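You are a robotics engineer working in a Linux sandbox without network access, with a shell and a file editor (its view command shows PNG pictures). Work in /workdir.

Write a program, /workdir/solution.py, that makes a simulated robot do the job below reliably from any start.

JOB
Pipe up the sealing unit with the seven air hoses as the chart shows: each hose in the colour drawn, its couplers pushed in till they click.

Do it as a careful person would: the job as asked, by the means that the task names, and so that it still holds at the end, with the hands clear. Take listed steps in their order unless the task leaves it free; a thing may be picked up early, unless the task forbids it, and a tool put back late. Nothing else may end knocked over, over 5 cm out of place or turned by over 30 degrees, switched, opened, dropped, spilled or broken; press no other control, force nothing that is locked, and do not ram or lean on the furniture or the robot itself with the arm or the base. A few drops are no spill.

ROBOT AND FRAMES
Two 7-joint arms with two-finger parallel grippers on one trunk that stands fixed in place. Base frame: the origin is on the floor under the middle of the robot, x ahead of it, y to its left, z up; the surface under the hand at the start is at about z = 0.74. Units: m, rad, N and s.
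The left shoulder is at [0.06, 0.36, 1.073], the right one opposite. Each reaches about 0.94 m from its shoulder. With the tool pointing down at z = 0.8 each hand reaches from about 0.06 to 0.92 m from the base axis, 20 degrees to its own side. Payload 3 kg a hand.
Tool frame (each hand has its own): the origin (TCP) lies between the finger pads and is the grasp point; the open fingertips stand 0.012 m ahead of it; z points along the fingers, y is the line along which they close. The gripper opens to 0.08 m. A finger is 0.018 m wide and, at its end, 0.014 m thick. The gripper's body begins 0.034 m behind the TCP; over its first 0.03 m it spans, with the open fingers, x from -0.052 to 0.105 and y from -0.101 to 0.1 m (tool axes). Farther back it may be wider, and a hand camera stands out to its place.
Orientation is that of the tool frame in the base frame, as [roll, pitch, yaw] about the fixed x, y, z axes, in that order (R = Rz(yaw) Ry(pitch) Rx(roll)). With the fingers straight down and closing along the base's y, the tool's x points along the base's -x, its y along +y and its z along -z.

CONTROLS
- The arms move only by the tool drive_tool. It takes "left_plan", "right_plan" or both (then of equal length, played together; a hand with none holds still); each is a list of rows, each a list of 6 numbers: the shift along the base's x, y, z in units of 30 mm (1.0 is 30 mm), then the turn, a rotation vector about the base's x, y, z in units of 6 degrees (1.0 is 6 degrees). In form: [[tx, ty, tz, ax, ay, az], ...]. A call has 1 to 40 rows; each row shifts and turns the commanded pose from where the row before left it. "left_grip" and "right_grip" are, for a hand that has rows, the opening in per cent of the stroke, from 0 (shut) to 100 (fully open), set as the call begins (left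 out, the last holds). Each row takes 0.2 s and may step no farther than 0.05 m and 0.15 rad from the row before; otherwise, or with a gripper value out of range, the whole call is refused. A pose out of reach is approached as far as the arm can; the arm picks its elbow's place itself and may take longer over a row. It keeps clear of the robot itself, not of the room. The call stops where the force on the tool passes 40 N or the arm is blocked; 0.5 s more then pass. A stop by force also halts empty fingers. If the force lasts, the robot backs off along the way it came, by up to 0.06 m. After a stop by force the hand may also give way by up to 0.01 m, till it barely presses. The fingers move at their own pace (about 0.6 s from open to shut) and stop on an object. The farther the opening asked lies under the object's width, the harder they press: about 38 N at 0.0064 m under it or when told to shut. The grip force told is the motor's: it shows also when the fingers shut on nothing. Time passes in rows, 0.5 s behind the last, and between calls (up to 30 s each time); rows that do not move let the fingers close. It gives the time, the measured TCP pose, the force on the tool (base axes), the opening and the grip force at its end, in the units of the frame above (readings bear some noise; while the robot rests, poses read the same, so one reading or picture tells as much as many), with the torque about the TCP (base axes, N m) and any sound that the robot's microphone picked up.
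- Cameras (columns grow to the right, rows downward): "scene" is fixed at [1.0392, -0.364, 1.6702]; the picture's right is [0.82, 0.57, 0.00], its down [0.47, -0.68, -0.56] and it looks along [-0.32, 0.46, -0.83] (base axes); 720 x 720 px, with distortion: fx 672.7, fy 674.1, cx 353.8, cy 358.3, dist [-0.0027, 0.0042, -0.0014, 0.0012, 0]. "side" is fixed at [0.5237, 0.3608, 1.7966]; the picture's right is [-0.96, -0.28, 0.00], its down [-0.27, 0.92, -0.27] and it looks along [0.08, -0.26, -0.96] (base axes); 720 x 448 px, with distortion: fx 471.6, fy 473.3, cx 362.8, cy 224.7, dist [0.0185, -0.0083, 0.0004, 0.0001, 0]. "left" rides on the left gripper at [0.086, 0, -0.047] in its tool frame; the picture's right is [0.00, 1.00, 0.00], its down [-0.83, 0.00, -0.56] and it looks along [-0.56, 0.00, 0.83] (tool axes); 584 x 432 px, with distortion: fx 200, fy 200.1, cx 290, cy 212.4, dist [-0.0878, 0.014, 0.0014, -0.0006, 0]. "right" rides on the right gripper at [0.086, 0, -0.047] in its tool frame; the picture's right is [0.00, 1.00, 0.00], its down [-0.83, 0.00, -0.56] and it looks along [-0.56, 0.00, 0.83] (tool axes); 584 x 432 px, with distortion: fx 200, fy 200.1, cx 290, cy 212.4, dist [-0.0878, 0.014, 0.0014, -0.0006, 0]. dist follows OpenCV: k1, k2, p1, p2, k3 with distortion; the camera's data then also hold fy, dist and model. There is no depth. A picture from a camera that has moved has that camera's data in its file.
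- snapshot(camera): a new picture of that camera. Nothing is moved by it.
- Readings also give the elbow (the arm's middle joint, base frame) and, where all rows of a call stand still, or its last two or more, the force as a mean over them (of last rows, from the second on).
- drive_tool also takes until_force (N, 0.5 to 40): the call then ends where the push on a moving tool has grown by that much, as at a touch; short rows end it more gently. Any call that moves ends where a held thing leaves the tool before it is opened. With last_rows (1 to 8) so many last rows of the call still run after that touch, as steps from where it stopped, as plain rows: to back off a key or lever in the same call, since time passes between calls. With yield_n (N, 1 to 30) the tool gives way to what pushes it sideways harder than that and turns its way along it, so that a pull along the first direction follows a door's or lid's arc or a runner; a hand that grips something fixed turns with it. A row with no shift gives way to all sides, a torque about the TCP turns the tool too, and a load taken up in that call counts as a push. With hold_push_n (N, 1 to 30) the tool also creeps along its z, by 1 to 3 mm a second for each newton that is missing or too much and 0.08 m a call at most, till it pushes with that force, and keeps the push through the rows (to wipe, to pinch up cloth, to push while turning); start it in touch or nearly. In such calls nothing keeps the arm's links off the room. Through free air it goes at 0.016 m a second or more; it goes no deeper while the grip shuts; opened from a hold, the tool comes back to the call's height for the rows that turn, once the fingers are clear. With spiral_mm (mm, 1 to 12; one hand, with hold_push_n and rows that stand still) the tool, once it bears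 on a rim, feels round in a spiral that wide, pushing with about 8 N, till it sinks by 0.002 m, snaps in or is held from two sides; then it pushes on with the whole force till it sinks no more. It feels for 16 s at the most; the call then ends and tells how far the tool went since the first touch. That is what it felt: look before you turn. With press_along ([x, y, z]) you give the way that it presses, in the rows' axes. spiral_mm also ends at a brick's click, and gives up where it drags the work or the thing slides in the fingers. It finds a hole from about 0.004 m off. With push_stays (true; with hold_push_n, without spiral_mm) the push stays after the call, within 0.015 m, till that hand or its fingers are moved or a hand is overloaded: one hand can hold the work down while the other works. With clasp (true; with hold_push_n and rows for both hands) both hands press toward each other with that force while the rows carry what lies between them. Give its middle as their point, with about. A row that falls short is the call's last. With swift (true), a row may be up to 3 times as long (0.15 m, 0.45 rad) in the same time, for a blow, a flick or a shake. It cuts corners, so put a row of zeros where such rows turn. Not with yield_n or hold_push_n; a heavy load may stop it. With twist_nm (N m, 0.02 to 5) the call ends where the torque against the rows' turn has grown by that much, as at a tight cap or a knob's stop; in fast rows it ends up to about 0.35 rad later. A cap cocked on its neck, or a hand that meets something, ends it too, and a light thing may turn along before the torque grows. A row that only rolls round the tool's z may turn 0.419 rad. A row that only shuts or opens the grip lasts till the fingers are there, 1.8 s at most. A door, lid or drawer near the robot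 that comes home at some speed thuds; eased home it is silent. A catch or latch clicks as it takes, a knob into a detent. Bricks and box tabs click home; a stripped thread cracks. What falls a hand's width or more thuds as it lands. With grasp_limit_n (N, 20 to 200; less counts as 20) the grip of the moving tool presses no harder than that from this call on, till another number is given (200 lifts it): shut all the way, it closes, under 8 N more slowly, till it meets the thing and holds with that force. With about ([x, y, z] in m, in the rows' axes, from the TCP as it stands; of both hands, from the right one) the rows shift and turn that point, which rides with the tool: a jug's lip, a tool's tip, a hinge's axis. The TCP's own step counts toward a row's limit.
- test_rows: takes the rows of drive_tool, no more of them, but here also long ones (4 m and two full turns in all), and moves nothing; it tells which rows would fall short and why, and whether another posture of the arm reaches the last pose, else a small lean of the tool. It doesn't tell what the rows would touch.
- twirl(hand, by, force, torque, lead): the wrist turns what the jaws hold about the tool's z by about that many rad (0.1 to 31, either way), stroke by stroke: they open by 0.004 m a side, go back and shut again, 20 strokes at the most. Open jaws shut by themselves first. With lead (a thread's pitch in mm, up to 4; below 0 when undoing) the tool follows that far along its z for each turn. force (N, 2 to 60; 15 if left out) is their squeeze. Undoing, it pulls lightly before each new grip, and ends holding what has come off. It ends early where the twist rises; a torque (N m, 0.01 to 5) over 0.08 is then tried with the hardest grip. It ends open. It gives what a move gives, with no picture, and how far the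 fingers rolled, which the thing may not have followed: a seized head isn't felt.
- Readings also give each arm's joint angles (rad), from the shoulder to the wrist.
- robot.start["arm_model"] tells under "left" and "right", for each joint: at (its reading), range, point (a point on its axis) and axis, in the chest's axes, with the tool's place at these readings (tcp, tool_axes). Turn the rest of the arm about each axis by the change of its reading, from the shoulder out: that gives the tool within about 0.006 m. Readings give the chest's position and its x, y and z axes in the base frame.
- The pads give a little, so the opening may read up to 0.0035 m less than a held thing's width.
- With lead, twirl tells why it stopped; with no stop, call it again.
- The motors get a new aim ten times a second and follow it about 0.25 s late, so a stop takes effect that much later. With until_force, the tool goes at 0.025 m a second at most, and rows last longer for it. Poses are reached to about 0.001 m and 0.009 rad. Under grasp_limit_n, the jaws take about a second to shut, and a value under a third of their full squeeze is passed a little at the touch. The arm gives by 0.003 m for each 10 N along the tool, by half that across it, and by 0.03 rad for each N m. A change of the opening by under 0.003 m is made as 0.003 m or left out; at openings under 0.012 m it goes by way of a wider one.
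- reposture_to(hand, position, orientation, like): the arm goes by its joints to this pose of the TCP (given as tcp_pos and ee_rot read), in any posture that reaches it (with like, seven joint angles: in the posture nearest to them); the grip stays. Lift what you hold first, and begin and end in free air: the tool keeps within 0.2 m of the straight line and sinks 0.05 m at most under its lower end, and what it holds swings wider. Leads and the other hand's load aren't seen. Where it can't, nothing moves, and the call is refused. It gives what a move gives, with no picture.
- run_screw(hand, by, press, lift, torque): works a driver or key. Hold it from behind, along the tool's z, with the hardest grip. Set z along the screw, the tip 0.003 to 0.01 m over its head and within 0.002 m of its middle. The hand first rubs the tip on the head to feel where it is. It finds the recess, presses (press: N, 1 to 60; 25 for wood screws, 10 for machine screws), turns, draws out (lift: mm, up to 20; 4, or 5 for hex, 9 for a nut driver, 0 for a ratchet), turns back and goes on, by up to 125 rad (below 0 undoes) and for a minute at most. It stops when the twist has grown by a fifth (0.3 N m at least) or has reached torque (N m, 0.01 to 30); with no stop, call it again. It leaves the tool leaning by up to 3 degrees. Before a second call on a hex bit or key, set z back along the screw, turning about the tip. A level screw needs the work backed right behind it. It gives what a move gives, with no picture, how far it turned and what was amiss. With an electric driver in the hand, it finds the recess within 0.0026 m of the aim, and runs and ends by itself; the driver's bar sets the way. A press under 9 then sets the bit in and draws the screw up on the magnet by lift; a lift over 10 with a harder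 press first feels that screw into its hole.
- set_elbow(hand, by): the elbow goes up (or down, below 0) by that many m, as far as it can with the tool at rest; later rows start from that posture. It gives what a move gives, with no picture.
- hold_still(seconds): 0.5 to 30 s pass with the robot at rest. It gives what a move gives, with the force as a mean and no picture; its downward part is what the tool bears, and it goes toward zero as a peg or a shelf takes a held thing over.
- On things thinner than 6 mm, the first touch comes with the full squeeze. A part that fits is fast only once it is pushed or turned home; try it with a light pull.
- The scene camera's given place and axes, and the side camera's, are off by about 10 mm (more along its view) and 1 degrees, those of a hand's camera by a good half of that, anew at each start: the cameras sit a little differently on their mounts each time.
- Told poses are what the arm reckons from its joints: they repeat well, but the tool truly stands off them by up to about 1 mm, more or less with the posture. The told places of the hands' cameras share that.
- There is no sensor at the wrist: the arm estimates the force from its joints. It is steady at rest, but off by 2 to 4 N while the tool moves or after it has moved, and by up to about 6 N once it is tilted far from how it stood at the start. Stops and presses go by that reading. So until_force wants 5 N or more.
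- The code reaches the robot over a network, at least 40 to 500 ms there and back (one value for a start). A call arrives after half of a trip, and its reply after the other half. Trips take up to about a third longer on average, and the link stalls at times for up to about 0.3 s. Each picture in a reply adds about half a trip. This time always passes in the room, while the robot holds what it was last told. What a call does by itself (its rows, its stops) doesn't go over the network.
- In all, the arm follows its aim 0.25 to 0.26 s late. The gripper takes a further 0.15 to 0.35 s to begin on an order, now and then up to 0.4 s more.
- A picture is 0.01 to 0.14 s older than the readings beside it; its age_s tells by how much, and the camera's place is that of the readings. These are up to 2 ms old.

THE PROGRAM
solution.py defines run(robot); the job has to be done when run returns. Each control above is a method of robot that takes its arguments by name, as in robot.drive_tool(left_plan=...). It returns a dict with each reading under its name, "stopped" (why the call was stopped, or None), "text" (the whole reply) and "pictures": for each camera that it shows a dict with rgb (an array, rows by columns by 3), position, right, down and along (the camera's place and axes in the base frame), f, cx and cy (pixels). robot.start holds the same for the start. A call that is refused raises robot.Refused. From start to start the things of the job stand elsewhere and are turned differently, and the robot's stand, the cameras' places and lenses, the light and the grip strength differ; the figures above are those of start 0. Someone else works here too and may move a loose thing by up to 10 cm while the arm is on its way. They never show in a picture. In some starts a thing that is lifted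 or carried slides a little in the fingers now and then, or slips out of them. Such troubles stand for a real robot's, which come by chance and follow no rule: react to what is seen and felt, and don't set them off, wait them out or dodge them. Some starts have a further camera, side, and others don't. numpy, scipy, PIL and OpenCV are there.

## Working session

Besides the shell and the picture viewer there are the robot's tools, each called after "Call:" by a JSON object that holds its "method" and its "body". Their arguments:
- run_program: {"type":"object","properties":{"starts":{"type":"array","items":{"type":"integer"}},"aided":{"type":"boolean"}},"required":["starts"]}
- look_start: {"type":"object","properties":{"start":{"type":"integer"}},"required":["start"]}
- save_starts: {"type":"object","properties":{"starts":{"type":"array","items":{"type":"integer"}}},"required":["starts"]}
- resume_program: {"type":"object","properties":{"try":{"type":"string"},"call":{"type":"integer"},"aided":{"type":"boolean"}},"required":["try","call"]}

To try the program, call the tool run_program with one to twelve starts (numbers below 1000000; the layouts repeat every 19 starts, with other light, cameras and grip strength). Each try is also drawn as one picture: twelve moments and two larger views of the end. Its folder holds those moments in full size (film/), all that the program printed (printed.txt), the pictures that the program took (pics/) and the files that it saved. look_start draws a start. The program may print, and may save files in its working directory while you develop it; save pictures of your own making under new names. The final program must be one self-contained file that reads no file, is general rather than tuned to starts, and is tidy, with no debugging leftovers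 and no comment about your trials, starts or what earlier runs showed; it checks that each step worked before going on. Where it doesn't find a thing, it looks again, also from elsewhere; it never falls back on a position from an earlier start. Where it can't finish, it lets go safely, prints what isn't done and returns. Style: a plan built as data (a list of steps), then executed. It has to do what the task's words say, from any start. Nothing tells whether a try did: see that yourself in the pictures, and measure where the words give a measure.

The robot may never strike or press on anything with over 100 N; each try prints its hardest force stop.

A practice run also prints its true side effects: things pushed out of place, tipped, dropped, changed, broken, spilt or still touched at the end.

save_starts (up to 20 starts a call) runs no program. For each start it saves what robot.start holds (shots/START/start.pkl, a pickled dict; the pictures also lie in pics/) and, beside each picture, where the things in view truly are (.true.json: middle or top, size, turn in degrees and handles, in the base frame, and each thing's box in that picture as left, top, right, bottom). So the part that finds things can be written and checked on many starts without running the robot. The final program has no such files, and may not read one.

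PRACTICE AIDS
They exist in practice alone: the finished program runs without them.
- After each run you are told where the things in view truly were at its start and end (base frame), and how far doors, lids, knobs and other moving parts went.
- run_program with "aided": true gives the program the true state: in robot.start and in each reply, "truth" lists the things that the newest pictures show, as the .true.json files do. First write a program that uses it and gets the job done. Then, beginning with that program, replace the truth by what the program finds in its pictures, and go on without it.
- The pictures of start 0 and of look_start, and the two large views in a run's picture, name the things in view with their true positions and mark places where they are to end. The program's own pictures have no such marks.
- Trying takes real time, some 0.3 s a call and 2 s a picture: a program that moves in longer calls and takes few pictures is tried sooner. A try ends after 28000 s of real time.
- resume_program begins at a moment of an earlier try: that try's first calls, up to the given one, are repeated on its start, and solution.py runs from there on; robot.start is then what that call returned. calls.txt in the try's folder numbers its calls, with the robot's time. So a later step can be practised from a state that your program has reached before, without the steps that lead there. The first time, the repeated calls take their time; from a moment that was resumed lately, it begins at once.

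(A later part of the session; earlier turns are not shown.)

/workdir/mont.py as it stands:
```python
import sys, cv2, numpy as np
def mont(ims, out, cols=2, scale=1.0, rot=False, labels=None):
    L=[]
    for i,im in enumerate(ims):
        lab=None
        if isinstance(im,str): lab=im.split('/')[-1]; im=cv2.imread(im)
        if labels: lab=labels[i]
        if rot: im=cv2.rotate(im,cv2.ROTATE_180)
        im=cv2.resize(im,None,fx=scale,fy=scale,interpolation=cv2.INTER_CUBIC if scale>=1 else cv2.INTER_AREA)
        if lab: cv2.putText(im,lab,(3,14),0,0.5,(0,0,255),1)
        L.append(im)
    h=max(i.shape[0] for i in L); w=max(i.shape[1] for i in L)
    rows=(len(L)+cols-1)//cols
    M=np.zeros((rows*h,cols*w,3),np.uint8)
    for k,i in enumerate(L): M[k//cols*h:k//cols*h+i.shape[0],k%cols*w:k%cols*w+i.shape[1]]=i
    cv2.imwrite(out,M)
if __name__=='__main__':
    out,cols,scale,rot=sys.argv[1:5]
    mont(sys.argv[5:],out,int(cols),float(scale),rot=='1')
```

```bash
mkdir -p /workdir/src; cd /workdir; cat > src/00_head.py <<'EOF'
"""Pipe up the sealing unit with its seven air hoses.

Places are given in the unit's frame: the origin lies on the table under the mouth of port 4,
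x points into the ports, y along the unit to the left, z up. Angles are in degrees.
"""
import itertools
from dataclasses import dataclass, field, replace

import cv2
import numpy as np
from scipy import ndimage, optimize
from scipy.spatial.transform import Rotation

# The unit.
PORTS = {"A1": 0.27, "A2": 0.235, "B1": 0.18, "B2": 0.145, "1": 0.09, "2": 0.06, "3": 0.03,
         "4": 0.0, "5": -0.03, "6": -0.06, "7": -0.09, "C1": -0.145, "C2": -0.18, "T": -0.25}
PORT_HEIGHT = 0.042
BUTTONS = np.array([[0.045, 0.2525], [0.045, 0.1625], [0.045, -0.1625]])
BUTTON_HEIGHT = 0.086
UNIT_ENDS = (-0.275, 0.288)
UNIT_HEIGHT = 0.072
TABLE_Z = 0.74

# The robot.
SIDES = {"left": 1, "right": -1}
PAD_CORNER = np.array([0.009, 0.0488, 0.0112])

EOF
cat > src/10_geom.py <<'EOF'

# ---------------------------------------------------------------- geometry and cameras

def wrap(angle):
    return (angle + 180.0) % 360.0 - 180.0


def heading(yaw):
    return np.array([np.cos(np.radians(yaw)), np.sin(np.radians(yaw)), 0.0])


def bearing(vector):
    return float(np.degrees(np.arctan2(vector[1], vector[0])))


def port_mouth(port):
    return np.array([0.0, PORTS[port], PORT_HEIGHT])


def grid(xs, ys, zs):
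    """Points of an axis-parallel plane; one of the three arguments is a single number."""
    return np.stack(np.meshgrid(xs, ys, zs, indexing="ij"), -1).squeeze()


def peak(values):
    """Row and column of the highest value, to a fraction of a cell."""
    inner = values[1:-1, 1:-1]
    i, j = np.add(np.unravel_index(inner.argmax(), inner.shape), 1)
    return [k + np.clip((b - a) / max(4 * m - 2 * a - 2 * b, 1e-9), -1, 1)
            for k, (a, m, b) in ((i, values[i - 1:i + 2, j]), (j, values[i, j - 1:j + 2]))]


class Frame:
    """The unit's frame as it stands in the base frame."""

    def __init__(self, x=0.0, y=0.0, z=0.0, yaw=0.0):
        self.origin, self.yaw = np.array([x, y, z]), yaw
        self.axes = Rotation.from_euler("z", yaw, degrees=True).as_matrix()

    def from_base(self, point):
        return (np.asarray(point) - self.origin) @ self.axes

    def to_base(self, point):
        return np.asarray(point) @ self.axes.T + self.origin


class View:
    """A picture with its camera's pose in a frame, corrected for the mounting error."""

    def __init__(self, picture, frame=Frame(), mount=np.zeros(6)):
        self.picture = picture
        u, _, v = np.linalg.svd(np.array([picture[k] for k in ("right", "down", "along")]).T)
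        self.origin = frame.from_base(picture["position"] + u @ v @ mount[:3])
        self.axes = frame.axes.T @ u @ v @ Rotation.from_rotvec(mount[3:]).as_matrix()
        self.focal = np.array([picture["f"], picture.get("fy", picture["f"])])
        self.centre = np.array([picture["cx"], picture["cy"]])
        self.dist = np.array(picture.get("dist", np.zeros(5)), float)

    @property
    def rgb(self):
        return np.asarray(self.picture["rgb"], np.float32)

    def project(self, points):
        local = (np.asarray(points) - self.origin) @ self.axes
        depth = np.maximum(local[..., 2], 1e-3)
        x, y = np.clip(local[..., 0] / depth, -4, 4), np.clip(local[..., 1] / depth, -4, 4)
        k1, k2, p1, p2, k3 = self.dist
        r2 = x * x + y * y
        radial = 1 + r2 * (k1 + r2 * (k2 + r2 * k3))
        bent = np.stack([x * radial + 2 * p1 * x * y + p2 * (r2 + 2 * x * x),
                         y * radial + p1 * (r2 + 2 * y * y) + 2 * p2 * x * y], -1)
        return bent * self.focal + self.centre

    def rays(self, pixels):
        bent = (np.asarray(pixels, float).reshape(-1, 1, 2) - self.centre) / self.focal
        flat = cv2.undistortPointsIter(bent, np.eye(3), self.dist, None, None, (3, 40, 1e-9))
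        return np.c_[flat.reshape(-1, 2), np.ones(len(flat))] @ self.axes.T

    def on_level(self, pixels, z):
        rays = self.rays(pixels)
        return self.origin + rays * ((z - self.origin[2]) / np.minimum(rays[:, 2:], -1e-6))

    def sample(self, image, points, outside=0.0):
        """Values of an image that matches this picture, at a two-dimensional array of points."""
        pixels = self.project(points).astype(np.float32)
        return cv2.remap(image, pixels[..., 0], pixels[..., 1], cv2.INTER_LINEAR,
                         borderValue=(outside,) * 3)

EOF
cat > src/20_unit.py <<'EOF'

# ---------------------------------------------------------------- finding the unit

def unit_from_buttons(picture):
    """Rough poses (x, y, yaw) of the unit, from the three red buttons on its cylinders."""
    view = View(picture)
    red, green, blue = cv2.split(cv2.GaussianBlur(view.rgb, (0, 0), 0.7))
    mask = (red > 1.7 * green) & (red > 1.7 * blue) & (red > 50)
    _, _, stats, middles = cv2.connectedComponentsWithStats(mask.astype(np.uint8))
    largest = [i + 1 for i in np.argsort(-stats[1:, 4])[:14] if stats[i + 1, 4] > 10]
    if len(largest) < 3:
        return []
    spots = view.on_level(middles[largest], TABLE_Z + BUTTON_HEIGHT)[:, :2]
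    poses = []
    for triple in itertools.combinations(spots[np.argsort(-spots[:, 1])], 3):
        yaw = bearing(triple[0] - triple[2]) - 90
        origins = np.array(triple) - BUTTONS @ Frame(yaw=yaw).axes[:2, :2].T
        if np.abs(origins - origins.mean(0)).max() < 0.02 and abs(yaw) < 45:
            poses.append([*origins.mean(0), yaw])
    return poses


def ring_mean(image, inner, outer):
    span = np.arange(-int(outer), int(outer) + 1)
    radius = np.hypot(*np.meshgrid(span, span))
    kernel = ((radius >= inner) & (radius <= outer)).astype(np.float32)
    return cv2.filter2D(image, -1, kernel / kernel.sum())


def find_ports(view, doubt):
    """Pixels of the open ports (dark holes in brass rings), sought within doubt of their places."""
    cell = 0.0005
    rgb = cv2.GaussianBlur(view.rgb, (0, 0), 0.5)
    grey = rgb.mean(2)
    brass = (rgb[..., 0] - rgb[..., 2]) / (rgb[..., 0] + rgb[..., 2] + 10)
    ys = np.arange(UNIT_ENDS[0] - doubt, UNIT_ENDS[1] + doubt, cell)
    zs = PORT_HEIGHT + np.arange(-doubt - 0.01, doubt + 0.01, cell)
    rows = {port: int(round((y - ys[0]) / cell)) for port, y in PORTS.items()}
    slack = int(doubt / cell)
    best = None
    for x in np.arange(-doubt, doubt + 1e-6, 0.004):
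        plane = grid(x, ys, zs)
        light, tint = view.sample(grey, plane), view.sample(brass, plane)
        hole = 1 - (cv2.GaussianBlur(light, (0, 0), 3) + 1) / (ring_mean(light, 9, 14) + 1)
        ring = ring_mean(np.clip((tint - 0.1) / 0.12, 0, 1), 9, 14)
        score = np.clip(hole, 0, 0.5) * np.clip(2.5 * ring - 1.5, 0, 1)
        spread = cv2.dilate(score, np.ones((9, 9)))
        comb = cv2.blur(sum(spread[r - slack:r + slack + 1] for r in rows.values()), (9, 9))
        if best is None or comb.max() > best[0]:
            best = (comb.max(), x, score, light, np.unravel_index(comb.argmax(), comb.shape))
    _, x, score, light, (shift, column) = best
    dark = -cv2.GaussianBlur(light, (0, 0), 3)
    found = {}
    for port, row in rows.items():
        top, left = row + shift - slack - 7, max(column - 7, 0)
        window = np.s_[top:top + 15, left:left + 15]
        if score[window].max() > 0.2:
            i, j = peak(dark[window])
            found[port] = view.project([x, ys[0] + (top + i) * cell, zs[0] + (left + j) * cell])
    return found


def find_pad_corners(shots):
    """Pixels of the outer tip corners of the open gripper's black pads, from several pictures."""
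    brightest = np.max([View(picture).rgb.mean(2) for picture, _, _ in shots], 0)
    picture, tcp, axes = shots[0]
    corners = {}
    for side in (1, -1):
        guess = View(picture).project(tcp + axes @ (PAD_CORNER * [1, side, 1]))
        left, top = np.round(guess).astype(int) - 50
        patch = cv2.GaussianBlur(brightest[top:top + 101, left:left + 101], (0, 0), 0.8)[:, ::side]
        pad, around = np.percentile(patch, [2, 60])
        dark = np.clip((0.5 * (pad + around) - patch) / (0.5 * (around - pad)) + 0.5, 0, 1)
        kernel = np.full((13, 13), -1.0, np.float32)
        kernel[6:, :7] = 0.0
        kernel[7:, :6] = 1.0
        kernel[6, 6] = -0.5
        match = cv2.filter2D(dark.astype(np.float32), -1, kernel)
        if match.max() > 24:
            i, j = peak(match)
            corners[side] = np.array([left + 50 + side * (j - 50), top + i])
    return corners


def calibrate(shots, frame):
    """Fit the unit's frame and a hand camera's mounting error to the ports and pads it saw."""
    corners = find_pad_corners(shots)
    spread = np.r_[0.05, 0.05, 0.002, 5.0, [0.007] * 3, [0.012] * 3,
                   np.tile([0.0003] * 3 + [0.001] * 3, len(shots))]
    prior = np.r_[frame.origin, frame.yaw, np.zeros(len(spread) - 4)]

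    def misfit(scaled, sightings):
        values = prior + scaled * spread
        errors, pads = [], {side: [] for side in corners}
        for (picture, tcp, axes), ports, jitter in zip(shots, sightings, values[10:].reshape(-1, 6)):
            view = View(picture, Frame(*values[:4]), values[4:10] + jitter)
            errors += [(view.project(port_mouth(p)) - pixel) / 0.15 for p, pixel in ports.items()]
            for side in corners:
                corner = tcp + axes @ (PAD_CORNER * [1, side, 1])
                pads[side].append(View(picture, mount=values[4:10]).project(corner))
        errors += [(np.mean(pads[side], 0) - pixel) / 0.5 for side, pixel in corners.items()]
        return np.concatenate([*errors, scaled])

    scaled = np.zeros(len(spread))
    for doubt in (0.028, 0.004):
        values = prior + scaled * spread
        sightings = [find_ports(View(picture, Frame(*values[:4]), values[4:10]), doubt)
                     for picture, _, _ in shots]
        for loss in ("linear", "soft_l1"):
            fit = optimize.least_squares(misfit, scaled, args=(sightings,), loss=loss, f_scale=3,
                                         max_nfev=25)
            scaled = fit.x
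    values = prior + scaled * spread
    sound = sum(len(ports) >= 4 for ports in sightings) >= 3 and np.median(np.abs(fit.fun)) < 1.5
    return Frame(*values[:4]), values[4:10], sound

EOF
cat > build.sh <<'EOF'
cd /workdir; cat src/*.py > core.py
EOF
sh build.sh; cat > t6.py <<'EOF'
from dev import *
import core, time
from core import *
np.set_printoptions(precision=4,suppress=True,linewidth=200)
out={}; zs=[]
for f in sorted(glob.glob('runs/00[67]*/log.pkl')):
    fx,yc,log=pickle.load(open(f,'rb')); s=int(f.split('start')[1].split('/')[0])
    for h in SIDES:
        shots=[(p,np.array(r[h+'_tcp_pos']),Rotation.from_euler('xyz',r[h+'_ee_rot']).as_matrix()) for hh,p,r in log if hh==h]
        t=time.time()
        fr,m,ok=calibrate(shots,Frame(fx,yc,0.74,0))
        c=find_pad_corners(shots)
        e=[np.mean([View(p,mount=m).project(tcp+ax@(PAD_CORNER*[1,k,1])) for p,tcp,ax in shots],0)-c[k] for k in c]
        print(s,h[0],fr.origin,round(fr.yaw,2),m,ok,[len(find_ports(View(p,fr,m),0.004)) for p,_,_ in shots],np.ravel(e).round(2),round(time.time()-t,1))
        out[s,h]=(np.r_[fr.origin,fr.yaw],m,shots)
pickle.dump(out,open('cal.pkl','wb'))
EOF
python3 t6.py
```

```text
19 l [0.7615 0.0005 0.7374] 0.21 [ 0.0058  0.0017  0.0107 -0.0109  0.0013  0.0001] True [0, 8, 8, 5] [-1.04  0.26  0.74 -0.15] 5.3
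19 r [ 0.7621 -0.0009  0.7387] -0.19 [ 0.0013 -0.0032  0.0113 -0.0083 -0.003   0.0044] True [3, 8, 7, 5] [-1.55  0.17  1.28  0.12] 4.7
20 l [0.7619 0.0504 0.7384] 0.33 [ 0.0049 -0.0086  0.004  -0.0063  0.0081  0.0002] True [4, 8, 7, 6] [-1.05 -0.16  0.69  0.08] 4.6
20 r [0.7608 0.05   0.7379] 0.01 [-0.0028  0.0005  0.0023  0.0051 -0.0003 -0.0054] True [7, 11, 7, 7] [-1.93  0.15  1.32  0.13] 5.1
21 l [0.6607 0.0003 0.738 ] 0.14 [ 0.0009 -0.0024  0.0057 -0.0152 -0.0017 -0.002 ] True [9, 12, 8, 8] [-1.93  0.34  1.4  -0.15] 5.2
21 r [ 0.6621 -0.0004  0.7388] -0.18 [ 0.0004 -0.003   0.0006  0.0004 -0.0005  0.0015] True [11, 12, 7, 7] [-1.11 -0.31  0.8   0.13] 4.6
22 l [0.6612 0.1    0.7376] 0.16 [ 0.0009 -0.0035  0.0017 -0.0081  0.0031  0.0023] True [10, 12, 8, 8] [-2.24 -0.08  1.54  0.13] 5.3
22 r [0.6615 0.0988 0.738 ] -0.16 [ 0.002   0.0052  0.0018 -0.0019 -0.0107  0.0085] True [9, 12, 7, 7] [-1.85  0.25  1.62  0.02] 5.0
23 l [0.6611 0.0501 0.7377] 0.13 [ 0.0007 -0.0034  0.0054 -0.0089  0.0045  0.0098] True [9, 12, 8, 8] [-1.73  0.01  1.19  0.11] 5.0
23 r [0.6612 0.0485 0.7375] -0.29 [-0.0012  0.0005  0.0054 -0.004  -0.0035 -0.0072] True [8, 11, 7, 7] [-2.13 -0.12  1.49  0.26] 5.0
24 l [ 0.7117 -0.0492  0.7382] 0.06 [-0.0041 -0.0016  0.004  -0.0069  0.0092 -0.0011] True [11, 13, 8, 8] [-2.44  0.07  1.39  0.09] 5.2
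24 r [ 0.7104 -0.0492  0.738 ] -0.14 [ 0.0015  0.002  -0.0073 -0.0058 -0.0012  0.0007] True [8, 12, 7, 7] [ 0.45 -0.43] 4.9
25 l [ 0.7111 -0.0999  0.7376] 0.1 [ 0.0041  0.0073  0.0077 -0.0026  0.0057  0.0065] True [10, 13, 8, 9] [-1.51  0.47  1.4  -0.31] 4.8
25 r [ 0.7112 -0.0998  0.7377] -0.07 [ 0.0034 -0.001   0.0065 -0.0086 -0.0062 -0.0011] True [5, 8, 7, 6] [-2.45  0.27  1.02  0.09] 4.8
26 l [0.7616 0.1002 0.7381] 0.23 [ 0.0051 -0.0026  0.0098 -0.018   0.0032  0.0005] True [6, 11, 8, 7] [-1.25 -0.37  0.69  0.38] 4.2
26 r [0.761  0.0994 0.7378] -0.25 [ 0.0014  0.0019 -0.0033 -0.0071  0.003  -0.    ] True [2, 8, 7, 5] [-1.53  0.13  1.86  0.09] 4.4
27 l [0.7613 0.0002 0.7388] 0.15 [ 0.0038 -0.0061 -0.0003 -0.0026  0.013   0.0032] True [10, 12, 7, 7] [-1.82  0.05  1.41  0.09] 4.8
27 r [ 0.7622 -0.0008  0.7384] -0.08 [-0.0035 -0.0021  0.0147 -0.0051 -0.0052  0.0014] True [5, 9, 7, 6] [-0.77 -0.06  0.56  0.09] 5.1
28 l [0.7617 0.0001 0.7387] 0.07 [-0.0031 -0.001   0.0012 -0.0033  0.0036 -0.0041] True [10, 13, 8, 7] [-1.61 -0.13  1.43  0.21] 5.6
28 r [0.7598 0.0013 0.7384] 0.01 [-0.002  -0.0054  0.0029 -0.005  -0.011   0.0006] True [9, 12, 7, 8] [ 0.08 -0.37] 5.3
29 l [0.7616 0.0006 0.7382] 0.22 [ 0.0005 -0.0044  0.0098 -0.01    0.0077  0.0005] True [3, 8, 8, 5] [-2.03  0.17  1.31  0.07] 4.5
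29 r [0.7608 0.0002 0.7376] 0.01 [ 0.0087 -0.0035  0.0109  0.0031  0.0049 -0.0086] True [1, 7, 7, 4] [ 0.56 -0.19] 4.8
30 l [ 0.7116 -0.0501  0.7379] 0.09 [-0.0011  0.0033 -0.0012 -0.0019 -0.0021 -0.0038] True [5, 10, 8, 6] [-1.82  0.19  1.57 -0.15] 5.1
30 r [ 0.7094 -0.0479  0.7379] -0.06 [ 0.0023  0.01    0.0028 -0.0004 -0.0014 -0.0008] False [1, 1, 7, 1] [ 0.23 -0.09] 3.9
31 l [ 0.6613 -0.0999  0.7377] 0.17 [0.0071 0.0002 0.0104 0.0013 0.003  0.0022] True [7, 13, 8, 8] [-1.52 -0.07  1.03  0.06] 5.2
31 r [ 0.6597 -0.0999  0.7382] 0.08 [-0.0003 -0.0073  0.0191 -0.0019  0.0011 -0.0151] True [11, 11, 6, 8] [ 0.6  -0.13] 4.6
32 l [0.7656 0.0517 0.7379] 1.03 [-0.0056  0.0022  0.0013 -0.005   0.0148 -0.0074] False [0, 2, 5, 2] [-0.9   0.44  0.53 -0.18] 4.9
32 r [0.7605 0.0501 0.7383] 0.03 [-0.0015  0.001   0.0002 -0.007  -0.0136 -0.0013] True [5, 10, 7, 6] [-2.92 -0.14  1.64  0.59] 4.9
33 l [0.712  0.0513 0.7379] 0.22 [-0.0031 -0.0022  0.0092 -0.0012  0.0003 -0.0087] True [9, 12, 8, 8] [-1.29  0.04  0.94 -0.06] 4.4
33 r [0.7088 0.0516 0.739 ] 0.06 [-0.0025  0.0043  0.0001  0.0021 -0.0003 -0.0039] True [8, 12, 7, 8] [ 0.61 -0.27] 4.4
34 l [ 0.7614 -0.0999  0.7368] 0.25 [ 0.0094  0.0035  0.0111  0.0007 -0.0045 -0.0084] True [4, 10, 8, 6] [-1.17  0.17  0.87 -0.13] 5.2
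34 r [ 0.7603 -0.0989  0.7382] 0.32 [-0.0005  0.0002 -0.0052 -0.0021  0.0131 -0.0013] True [1, 6, 7, 4] [-1.4   0.02  0.93  0.37] 4.1
35 l [0.6612 0.0498 0.7379] 0.22 [ 0.004  -0.0052  0.0005  0.0016 -0.0026  0.0001] True [6, 10, 9, 7] [-0.99  0.24  1.05 -0.32] 3.9
35 r [0.6604 0.0498 0.738 ] 0.04 [-0.0034 -0.     -0.0009  0.0047  0.0026  0.009 ] True [4, 9, 7, 5] [-2.05  0.23  1.46  0.15] 3.7
36 l [0.7611 0.0499 0.738 ] 0.13 [ 0.0007 -0.0041  0.0032 -0.0055  0.0055 -0.0105] True [11, 13, 8, 8] [-2.21 -0.27  0.92  0.34] 4.2
36 r [0.7617 0.0498 0.7377] -0.03 [0.0009 0.0004 0.0072 0.0073 0.0007 0.0004] True [8, 11, 7, 7] [-1.05 -0.23  1.09  0.27] 3.6
37 l [ 0.7117 -0.0497  0.7383] 0.14 [-0.0009 -0.0042 -0.0027 -0.0029  0.0123 -0.0059] True [12, 13, 8, 7] [-1.29 -0.13  1.22  0.16] 4.3
37 r [ 0.7077 -0.0478  0.7382] 0.11 [-0.0029  0.0042  0.006  -0.0029 -0.0068  0.0079] True [9, 12, 7, 8] [ 0.26 -0.32] 4.1
```

```bash
cd /workdir && ls && cat build.sh && wc -l src/*.py && cat src/00_head.py src/10_geom.py src/20_unit.py
```

```text
__pycache__
build.sh
cal.pkl
core.py
dev.py
exp_head.py
mont.py
pics
runs
shots
solution.py
src
start0
t1.py
t2.py
t3.py
t4.py
t5.py
t6.py
v
cd /workdir; cat src/*.py > core.py
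   27 src/00_head.py
   88 src/10_geom.py
  116 src/20_unit.py
  231 total
"""Pipe up the sealing unit with its seven air hoses.

Places are given in the unit's frame: the origin lies on the table under the mouth of port 4,
x points into the ports, y along the unit to the left, z up. Angles are in degrees.
"""
import itertools
from dataclasses import dataclass, field, replace

import cv2
import numpy as np
from scipy import ndimage, optimize
from scipy.spatial.transform import Rotation

# The unit.
PORTS = {"A1": 0.27, "A2": 0.235, "B1": 0.18, "B2": 0.145, "1": 0.09, "2": 0.06, "3": 0.03,
         "4": 0.0, "5": -0.03, "6": -0.06, "7": -0.09, "C1": -0.145, "C2": -0.18, "T": -0.25}
PORT_HEIGHT = 0.042
BUTTONS = np.array([[0.045, 0.2525], [0.045, 0.1625], [0.045, -0.1625]])
BUTTON_HEIGHT = 0.086
UNIT_ENDS = (-0.275, 0.288)
UNIT_HEIGHT = 0.072
TABLE_Z = 0.74

# The robot.
SIDES = {"left": 1, "right": -1}
PAD_CORNER = np.array([0.009, 0.0488, 0.0112])


# ---------------------------------------------------------------- geometry and cameras

def wrap(angle):
    return (angle + 180.0) % 360.0 - 180.0


def heading(yaw):
    return np.array([np.cos(np.radians(yaw)), np.sin(np.radians(yaw)), 0.0])


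def bearing(vector):
    return float(np.degrees(np.arctan2(vector[1], vector[0])))


def port_mouth(port):
    return np.array([0.0, PORTS[port], PORT_HEIGHT])


def grid(xs, ys, zs):
    """Points of an axis-parallel plane; one of the three arguments is a single number."""
    return np.stack(np.meshgrid(xs, ys, zs, indexing="ij"), -1).squeeze()


def peak(values):
    """Row and column of the highest value, to a fraction of a cell."""
    inner = values[1:-1, 1:-1]
    i, j = np.add(np.unravel_index(inner.argmax(), inner.shape), 1)
    return [k + np.clip((b - a) / max(4 * m - 2 * a - 2 * b, 1e-9), -1, 1)
            for k, (a, m, b) in ((i, values[i - 1:i + 2, j]), (j, values[i, j - 1:j + 2]))]


class Frame:
    """The unit's frame as it stands in the base frame."""

    def __init__(self, x=0.0, y=0.0, z=0.0, yaw=0.0):
        self.origin, self.yaw = np.array([x, y, z]), yaw
        self.axes = Rotation.from_euler("z", yaw, degrees=True).as_matrix()

    def from_base(self, point):
        return (np.asarray(point) - self.origin) @ self.axes

    def to_base(self, point):
        return np.asarray(point) @ self.axes.T + self.origin


class View:
    """A picture with its camera's pose in a frame, corrected for the mounting error."""

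    def __init__(self, picture, frame=Frame(), mount=np.zeros(6)):
        self.picture = picture
        u, _, v = np.linalg.svd(np.array([picture[k] for k in ("right", "down", "along")]).T)
        self.origin = frame.from_base(picture["position"] + u @ v @ mount[:3])
        self.axes = frame.axes.T @ u @ v @ Rotation.from_rotvec(mount[3:]).as_matrix()
        self.focal = np.array([picture["f"], picture.get("fy", picture["f"])])
        self.centre = np.array([picture["cx"], picture["cy"]])
        self.dist = np.array(picture.get("dist", np.zeros(5)), float)

    @property
    def rgb(self):
        return np.asarray(self.picture["rgb"], np.float32)

    def project(self, points):
        local = (np.asarray(points) - self.origin) @ self.axes
        depth = np.maximum(local[..., 2], 1e-3)
        x, y = np.clip(local[..., 0] / depth, -4, 4), np.clip(local[..., 1] / depth, -4, 4)
        k1, k2, p1, p2, k3 = self.dist
        r2 = x * x + y * y
        radial = 1 + r2 * (k1 + r2 * (k2 + r2 * k3))
        bent = np.stack([x * radial + 2 * p1 * x * y + p2 * (r2 + 2 * x * x),
                         y * radial + p1 * (r2 + 2 * y * y) + 2 * p2 * x * y], -1)
        return bent * self.focal + self.centre

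    def rays(self, pixels):
        bent = (np.asarray(pixels, float).reshape(-1, 1, 2) - self.centre) / self.focal
        flat = cv2.undistortPointsIter(bent, np.eye(3), self.dist, None, None, (3, 40, 1e-9))
        return np.c_[flat.reshape(-1, 2), np.ones(len(flat))] @ self.axes.T

    def on_level(self, pixels, z):
        rays = self.rays(pixels)
        return self.origin + rays * ((z - self.origin[2]) / np.minimum(rays[:, 2:], -1e-6))

    def sample(self, image, points, outside=0.0):
        """Values of an image that matches this picture, at a two-dimensional array of points."""
        pixels = self.project(points).astype(np.float32)
        return cv2.remap(image, pixels[..., 0], pixels[..., 1], cv2.INTER_LINEAR,
                         borderValue=(outside,) * 3)


# ---------------------------------------------------------------- finding the unit

def unit_from_buttons(picture):
    """Rough poses (x, y, yaw) of the unit, from the three red buttons on its cylinders."""
    view = View(picture)
    red, green, blue = cv2.split(cv2.GaussianBlur(view.rgb, (0, 0), 0.7))
    mask = (red > 1.7 * green) & (red > 1.7 * blue) & (red > 50)
    _, _, stats, middles = cv2.connectedComponentsWithStats(mask.astype(np.uint8))
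    largest = [i + 1 for i in np.argsort(-stats[1:, 4])[:14] if stats[i + 1, 4] > 10]
    if len(largest) < 3:
        return []
    spots = view.on_level(middles[largest], TABLE_Z + BUTTON_HEIGHT)[:, :2]
    poses = []
    for triple in itertools.combinations(spots[np.argsort(-spots[:, 1])], 3):
        yaw = bearing(triple[0] - triple[2]) - 90
        origins = np.array(triple) - BUTTONS @ Frame(yaw=yaw).axes[:2, :2].T
        if np.abs(origins - origins.mean(0)).max() < 0.02 and abs(yaw) < 45:
            poses.append([*origins.mean(0), yaw])
    return poses


def ring_mean(image, inner, outer):
    span = np.arange(-int(outer), int(outer) + 1)
    radius = np.hypot(*np.meshgrid(span, span))
    kernel = ((radius >= inner) & (radius <= outer)).astype(np.float32)
    return cv2.filter2D(image, -1, kernel / kernel.sum())


def find_ports(view, doubt):
    """Pixels of the open ports (dark holes in brass rings), sought within doubt of their places."""
    cell = 0.0005
    rgb = cv2.GaussianBlur(view.rgb, (0, 0), 0.5)
    grey = rgb.mean(2)
    brass = (rgb[..., 0] - rgb[..., 2]) / (rgb[..., 0] + rgb[..., 2] + 10)
    ys = np.arange(UNIT_ENDS[0] - doubt, UNIT_ENDS[1] + doubt, cell)
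    zs = PORT_HEIGHT + np.arange(-doubt - 0.01, doubt + 0.01, cell)
    rows = {port: int(round((y - ys[0]) / cell)) for port, y in PORTS.items()}
    slack = int(doubt / cell)
    best = None
    for x in np.arange(-doubt, doubt + 1e-6, 0.004):
        plane = grid(x, ys, zs)
        light, tint = view.sample(grey, plane), view.sample(brass, plane)
        hole = 1 - (cv2.GaussianBlur(light, (0, 0), 3) + 1) / (ring_mean(light, 9, 14) + 1)
        ring = ring_mean(np.clip((tint - 0.1) / 0.12, 0, 1), 9, 14)
        score = np.clip(hole, 0, 0.5) * np.clip(2.5 * ring - 1.5, 0, 1)
        spread = cv2.dilate(score, np.ones((9, 9)))
        comb = cv2.blur(sum(spread[r - slack:r + slack + 1] for r in rows.values()), (9, 9))
        if best is None or comb.max() > best[0]:
            best = (comb.max(), x, score, light, np.unravel_index(comb.argmax(), comb.shape))
    _, x, score, light, (shift, column) = best
    dark = -cv2.GaussianBlur(light, (0, 0), 3)
    found = {}
    for port, row in rows.items():
        top, left = row + shift - slack - 7, max(column - 7, 0)
        window = np.s_[top:top + 15, left:left + 15]
        if score[window].max() > 0.2:
            i, j = peak(dark[window])
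            found[port] = view.project([x, ys[0] + (top + i) * cell, zs[0] + (left + j) * cell])
    return found


def find_pad_corners(shots):
    """Pixels of the outer tip corners of the open gripper's black pads, from several pictures."""
    brightest = np.max([View(picture).rgb.mean(2) for picture, _, _ in shots], 0)
    picture, tcp, axes = shots[0]
    corners = {}
    for side in (1, -1):
        guess = View(picture).project(tcp + axes @ (PAD_CORNER * [1, side, 1]))
        left, top = np.round(guess).astype(int) - 50
        patch = cv2.GaussianBlur(brightest[top:top + 101, left:left + 101], (0, 0), 0.8)[:, ::side]
        pad, around = np.percentile(patch, [2, 60])
        dark = np.clip((0.5 * (pad + around) - patch) / (0.5 * (around - pad)) + 0.5, 0, 1)
        kernel = np.full((13, 13), -1.0, np.float32)
        kernel[6:, :7] = 0.0
        kernel[7:, :6] = 1.0
        kernel[6, 6] = -0.5
        match = cv2.filter2D(dark.astype(np.float32), -1, kernel)
        if match.max() > 24:
            i, j = peak(match)
            corners[side] = np.array([left + 50 + side * (j - 50), top + i])
    return corners


def calibrate(shots, frame):
    """Fit the unit's frame and a hand camera's mounting error to the ports and pads it saw."""
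    corners = find_pad_corners(shots)
    spread = np.r_[0.05, 0.05, 0.002, 5.0, [0.007] * 3, [0.012] * 3,
                   np.tile([0.0003] * 3 + [0.001] * 3, len(shots))]
    prior = np.r_[frame.origin, frame.yaw, np.zeros(len(spread) - 4)]

    def misfit(scaled, sightings):
        values = prior + scaled * spread
        errors, pads = [], {side: [] for side in corners}
        for (picture, tcp, axes), ports, jitter in zip(shots, sightings, values[10:].reshape(-1, 6)):
            view = View(picture, Frame(*values[:4]), values[4:10] + jitter)
            errors += [(view.project(port_mouth(p)) - pixel) / 0.15 for p, pixel in ports.items()]
            for side in corners:
                corner = tcp + axes @ (PAD_CORNER * [1, side, 1])
                pads[side].append(View(picture, mount=values[4:10]).project(corner))
        errors += [(np.mean(pads[side], 0) - pixel) / 0.5 for side, pixel in corners.items()]
        return np.concatenate([*errors, scaled])

    scaled = np.zeros(len(spread))
    for doubt in (0.028, 0.004):
        values = prior + scaled * spread
        sightings = [find_ports(View(picture, Frame(*values[:4]), values[4:10]), doubt)
                     for picture, _, _ in shots]
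        for loss in ("linear", "soft_l1"):
            fit = optimize.least_squares(misfit, scaled, args=(sightings,), loss=loss, f_scale=3,
                                         max_nfev=25)
            scaled = fit.x
    values = prior + scaled * spread
    sound = sum(len(ports) >= 4 for ports in sightings) >= 3 and np.median(np.abs(fit.fun)) < 1.5
    return Frame(*values[:4]), values[4:10], sound
```

```bash
cd /workdir && cat dev.py exp_head.py mont.py t6.py solution.py; ls runs
```

```text
import numpy as np, cv2, json, pickle, glob
from mont import mont
def loadpic(f):
    d=json.load(open(f.replace('.png','.json')))
    d={k:(np.array(v) if isinstance(v,list) else v) for k,v in d.items()}
    d['rgb']=np.ascontiguousarray(cv2.imread(f)[:,:,::-1]); return d
def zoom(im,x0,y0,x1,y1,s,grid=20):
    if isinstance(im,str): im=cv2.imread(im)
    o=cv2.resize(im[y0:y1,x0:x1],None,fx=s,fy=s,interpolation=cv2.INTER_CUBIC)
    for x in range(-(-x0//grid)*grid,x1,grid):
        u=int((x-x0+.5)*s); cv2.line(o,(u,0),(u,8),(0,0,255)); cv2.putText(o,str(x),(u+2,18),0,0.4,(0,0,255))
    for y in range(-(-y0//grid)*grid,y1,grid):
        u=int((y-y0+.5)*s); cv2.line(o,(0,u),(8,u),(0,0,255)); cv2.putText(o,str(y),(10,u+4),0,0.4,(0,0,255))
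    return o
def Kof(p): return np.array([[p['f'],0,p['cx']],[0,p['fy'],p['cy']],[0,0,1.]])
def Rof(p):
    U,_,V=np.linalg.svd(np.array([p['right'],p['down'],p['along']]).T); return U@V
def rays(p,uv):
    n=cv2.undistortPointsIter(np.array(uv,float).reshape(-1,1,2),Kof(p),p['dist'],None,None,(3,50,1e-9)).reshape(-1,2)
    d=np.c_[n,np.ones(len(n))]@Rof(p).T
    return d/np.linalg.norm(d,axis=1)[:,None]
def tri(os,ds):
    A=sum(np.eye(3)-np.outer(d,d) for d in ds); b=sum((np.eye(3)-np.outer(d,d))@o for o,d in zip(os,ds))
    return np.linalg.solve(A,b)
def proj(p,X,R=None,t=None):
    R=Rof(p) if R is None else R; t=p['position'] if t is None else t
    c=(np.asarray(X)-t)@R; x=c[...,0]/c[...,2]; y=c[...,1]/c[...,2]
    k1,k2,p1,p2,k3=p['dist']; r2=x*x+y*y; g=1+r2*(k1+r2*(k2+r2*k3))
    return np.stack([p['f']*(x*g+2*p1*x*y+p2*(r2+2*x*x))+p['cx'],p['fy']*(y*g+p1*(r2+2*y*y)+2*p2*x*y)+p['cy']],-1)
import numpy as np, pickle, time, os
from scipy.spatial.transform import Rotation as Rot
np.set_printoptions(precision=4,suppress=True,linewidth=200)
def pose(r,h): return np.array(r[h+'_tcp_pos']), Rot.from_euler('xyz',r[h+'_ee_rot'])
DOWN=Rot.from_matrix(np.diag([-1.,1,-1]))
def ori(yaw,tilt): return Rot.from_euler('z',yaw,degrees=True)*Rot.from_euler('y',-tilt,degrees=True)*DOWN
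def run(robot):
    st={'r':robot.start}
    log=[]
    def rep(tag,h,r):
        st['r']=r
        extra=[l for l in r['text'].split('\n') if not l.startswith(('t:','left_','right_','chest','left joints','right joints'))]
        print(tag,h,'t',r['t'],r['stopped'],r[h+'_tcp_pos'],r[h+'_ee_rot'],'F',r[h+'_ft_force'],'w',r[h+'_gripper_width'],r[h+'_grip_force'],extra)
        return r
    def move(h,p,R,step=0.04,hold=0,grip=None,**kw):
        p0,R0=pose(st['r'],h)
        d=np.array(p)-p0; w=(R*R0.inv()).as_rotvec()
        n=int(max(1,np.ceil(np.linalg.norm(d)/step),np.ceil(np.linalg.norm(w)/0.14)))
        row=list(d/n/0.03)+list(np.degrees(w)/n/6)
        if grip is not None: kw[h+'_grip']=grip
        return rep('move '+str(np.array(p)),h,robot.drive_tool(**{h+'_plan':[row]*n+[[0]*6]*hold},**kw))
    def rel(h,d,n=1,grip=None,**kw):
        if grip is not None: kw[h+'_grip']=grip
        return rep('rel '+str(d)+str(kw),h,robot.drive_tool(**{h+'_plan':[list(np.array(d)/n/0.03)+[0,0,0]]*n},**kw))
    def snap(c,*names):
        r=robot.snapshot(camera=c); log.append((c,r,st['r']))
        print('snap',c)
        for x in r.get('truth',[]):
            if x['name'] in names: print('    ',x['name'],x['centre'],x.get('yaw'),x.get('tilt'),x.get('foot_top_z'),x.get('corners'))
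        return r
import sys, cv2, numpy as np
def mont(ims, out, cols=2, scale=1.0, rot=False, labels=None):
    L=[]
    for i,im in enumerate(ims):
        lab=None
        if isinstance(im,str): lab=im.split('/')[-1]; im=cv2.imread(im)
        if labels: lab=labels[i]
        if rot: im=cv2.rotate(im,cv2.ROTATE_180)
        im=cv2.resize(im,None,fx=scale,fy=scale,interpolation=cv2.INTER_CUBIC if scale>=1 else cv2.INTER_AREA)
        if lab: cv2.putText(im,lab,(3,14),0,0.5,(0,0,255),1)
        L.append(im)
    h=max(i.shape[0] for i in L); w=max(i.shape[1] for i in L)
    rows=(len(L)+cols-1)//cols
    M=np.zeros((rows*h,cols*w,3),np.uint8)
    for k,i in enumerate(L): M[k//cols*h:k//cols*h+i.shape[0],k%cols*w:k%cols*w+i.shape[1]]=i
    cv2.imwrite(out,M)
if __name__=='__main__':
    out,cols,scale,rot=sys.argv[1:5]
    mont(sys.argv[5:],out,int(cols),float(scale),rot=='1')
from dev import *
import core, time
from core import *
np.set_printoptions(precision=4,suppress=True,linewidth=200)
out={}; zs=[]
for f in sorted(glob.glob('runs/00[67]*/log.pkl')):
    fx,yc,log=pickle.load(open(f,'rb')); s=int(f.split('start')[1].split('/')[0])
    for h in SIDES:
        shots=[(p,np.array(r[h+'_tcp_pos']),Rotation.from_euler('xyz',r[h+'_ee_rot']).as_matrix()) for hh,p,r in log if hh==h]
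        t=time.time()
        fr,m,ok=calibrate(shots,Frame(fx,yc,0.74,0))
        c=find_pad_corners(shots)
        e=[np.mean([View(p,mount=m).project(tcp+ax@(PAD_CORNER*[1,k,1])) for p,tcp,ax in shots],0)-c[k] for k in c]
        print(s,h[0],fr.origin,round(fr.yaw,2),m,ok,[len(find_ports(View(p,fr,m),0.004)) for p,_,_ in shots],np.ravel(e).round(2),round(time.time()-t,1))
        out[s,h]=(np.r_[fr.origin,fr.yaw],m,shots)
pickle.dump(out,open('cal.pkl','wb'))
import numpy as np, pickle, time, cv2, itertools
from scipy.spatial.transform import Rotation as Rot
import sys; sys.path.insert(0,'/workdir')
from dev import rays
DOWN=Rot.from_matrix(np.diag([-1.,1,-1]))
def ori(yaw,tilt): return Rot.from_euler('z',yaw,degrees=True)*Rot.from_euler('y',-tilt,degrees=True)*DOWN
def reds(p):
    a=cv2.GaussianBlur(p['rgb'].astype(np.float32),(0,0),0.7)
    m=((a[...,0]>1.8*a[...,1])&(a[...,0]>1.8*a[...,2])&(a[...,0]>60)).astype(np.uint8)
    n,l,s,c=cv2.connectedComponentsWithStats(m)
    r=[c[i] for i in range(1,n) if s[i,4]>12]
    if not r: return []
    dd=rays(p,r); X=p['position']+dd*((0.825-p['position'][2])/dd[:,2])[:,None]
    return list(X[np.argsort(-X[:,1])])
def run(robot):
    t0=time.time(); print('begin',t0)
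    st={'r':robot.start}; log=[]
    def both(goal):
        seg={}
        for h,s in (('left',1),('right',-1)):
            p,R=goal(s); r=st['r']
            seg[h]=(np.array(p)-r[h+'_tcp_pos'],(R*Rot.from_euler('xyz',r[h+'_ee_rot']).inv()).as_rotvec())
        n=int(max(max(np.linalg.norm(d)/0.025,np.linalg.norm(w)/0.085) for d,w in seg.values()))+2
        u=np.diff(0.5-0.5*np.cos(np.linspace(0,np.pi,n+1)))
        st['r']=robot.drive_tool(**{h+'_plan':[list(d*k/0.03)+list(np.degrees(w)*k/6) for k in u]+[[0]*6] for h,(d,w) in seg.items()})
        if st['r']['stopped']: print(st['r']['text'])
        for h in seg: log.append((h,robot.snapshot(camera=h)['pictures'][h],{k:v for k,v in st['r'].items() if k!='pictures'}))
    est=[]
    for c,p in robot.start['pictures'].items():
        for a,b,d in itertools.combinations(reds(p),3):
            if abs(np.linalg.norm(a-b)-0.09)<0.012 and abs(np.linalg.norm(d-b)-0.325)<0.03: est.append((b+d)/2-[0.045,0,0])
    fx,yc,_=np.median(est,0); print(fx,yc)
    both(lambda s:([fx-0.15,yc+0.24*s,0.74+0.20],ori(0,-12)))
    both(lambda s:([fx-0.08,yc+0.17*s,0.74+0.16],ori(0,0)))
    both(lambda s:([fx-0.05,yc+0.17*s,0.74+0.14],ori(20*s,30)))
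    both(lambda s:([fx-0.08,yc+0.20*s,0.74+0.12],ori(-40*s,15)))
    pickle.dump((fx,yc,log),open('log.pkl','wb'))
    print('end',time.time()-t0)
002_start0
003_start0
004_start0
005_start0
006_start19
006_start20
006_start21
006_start22
006_start23
006_start24
006_start25
006_start26
006_start27
006_start28
007_start29
007_start30
007_start31
007_start32
007_start33
007_start34
007_start35
007_start36
007_start37
```

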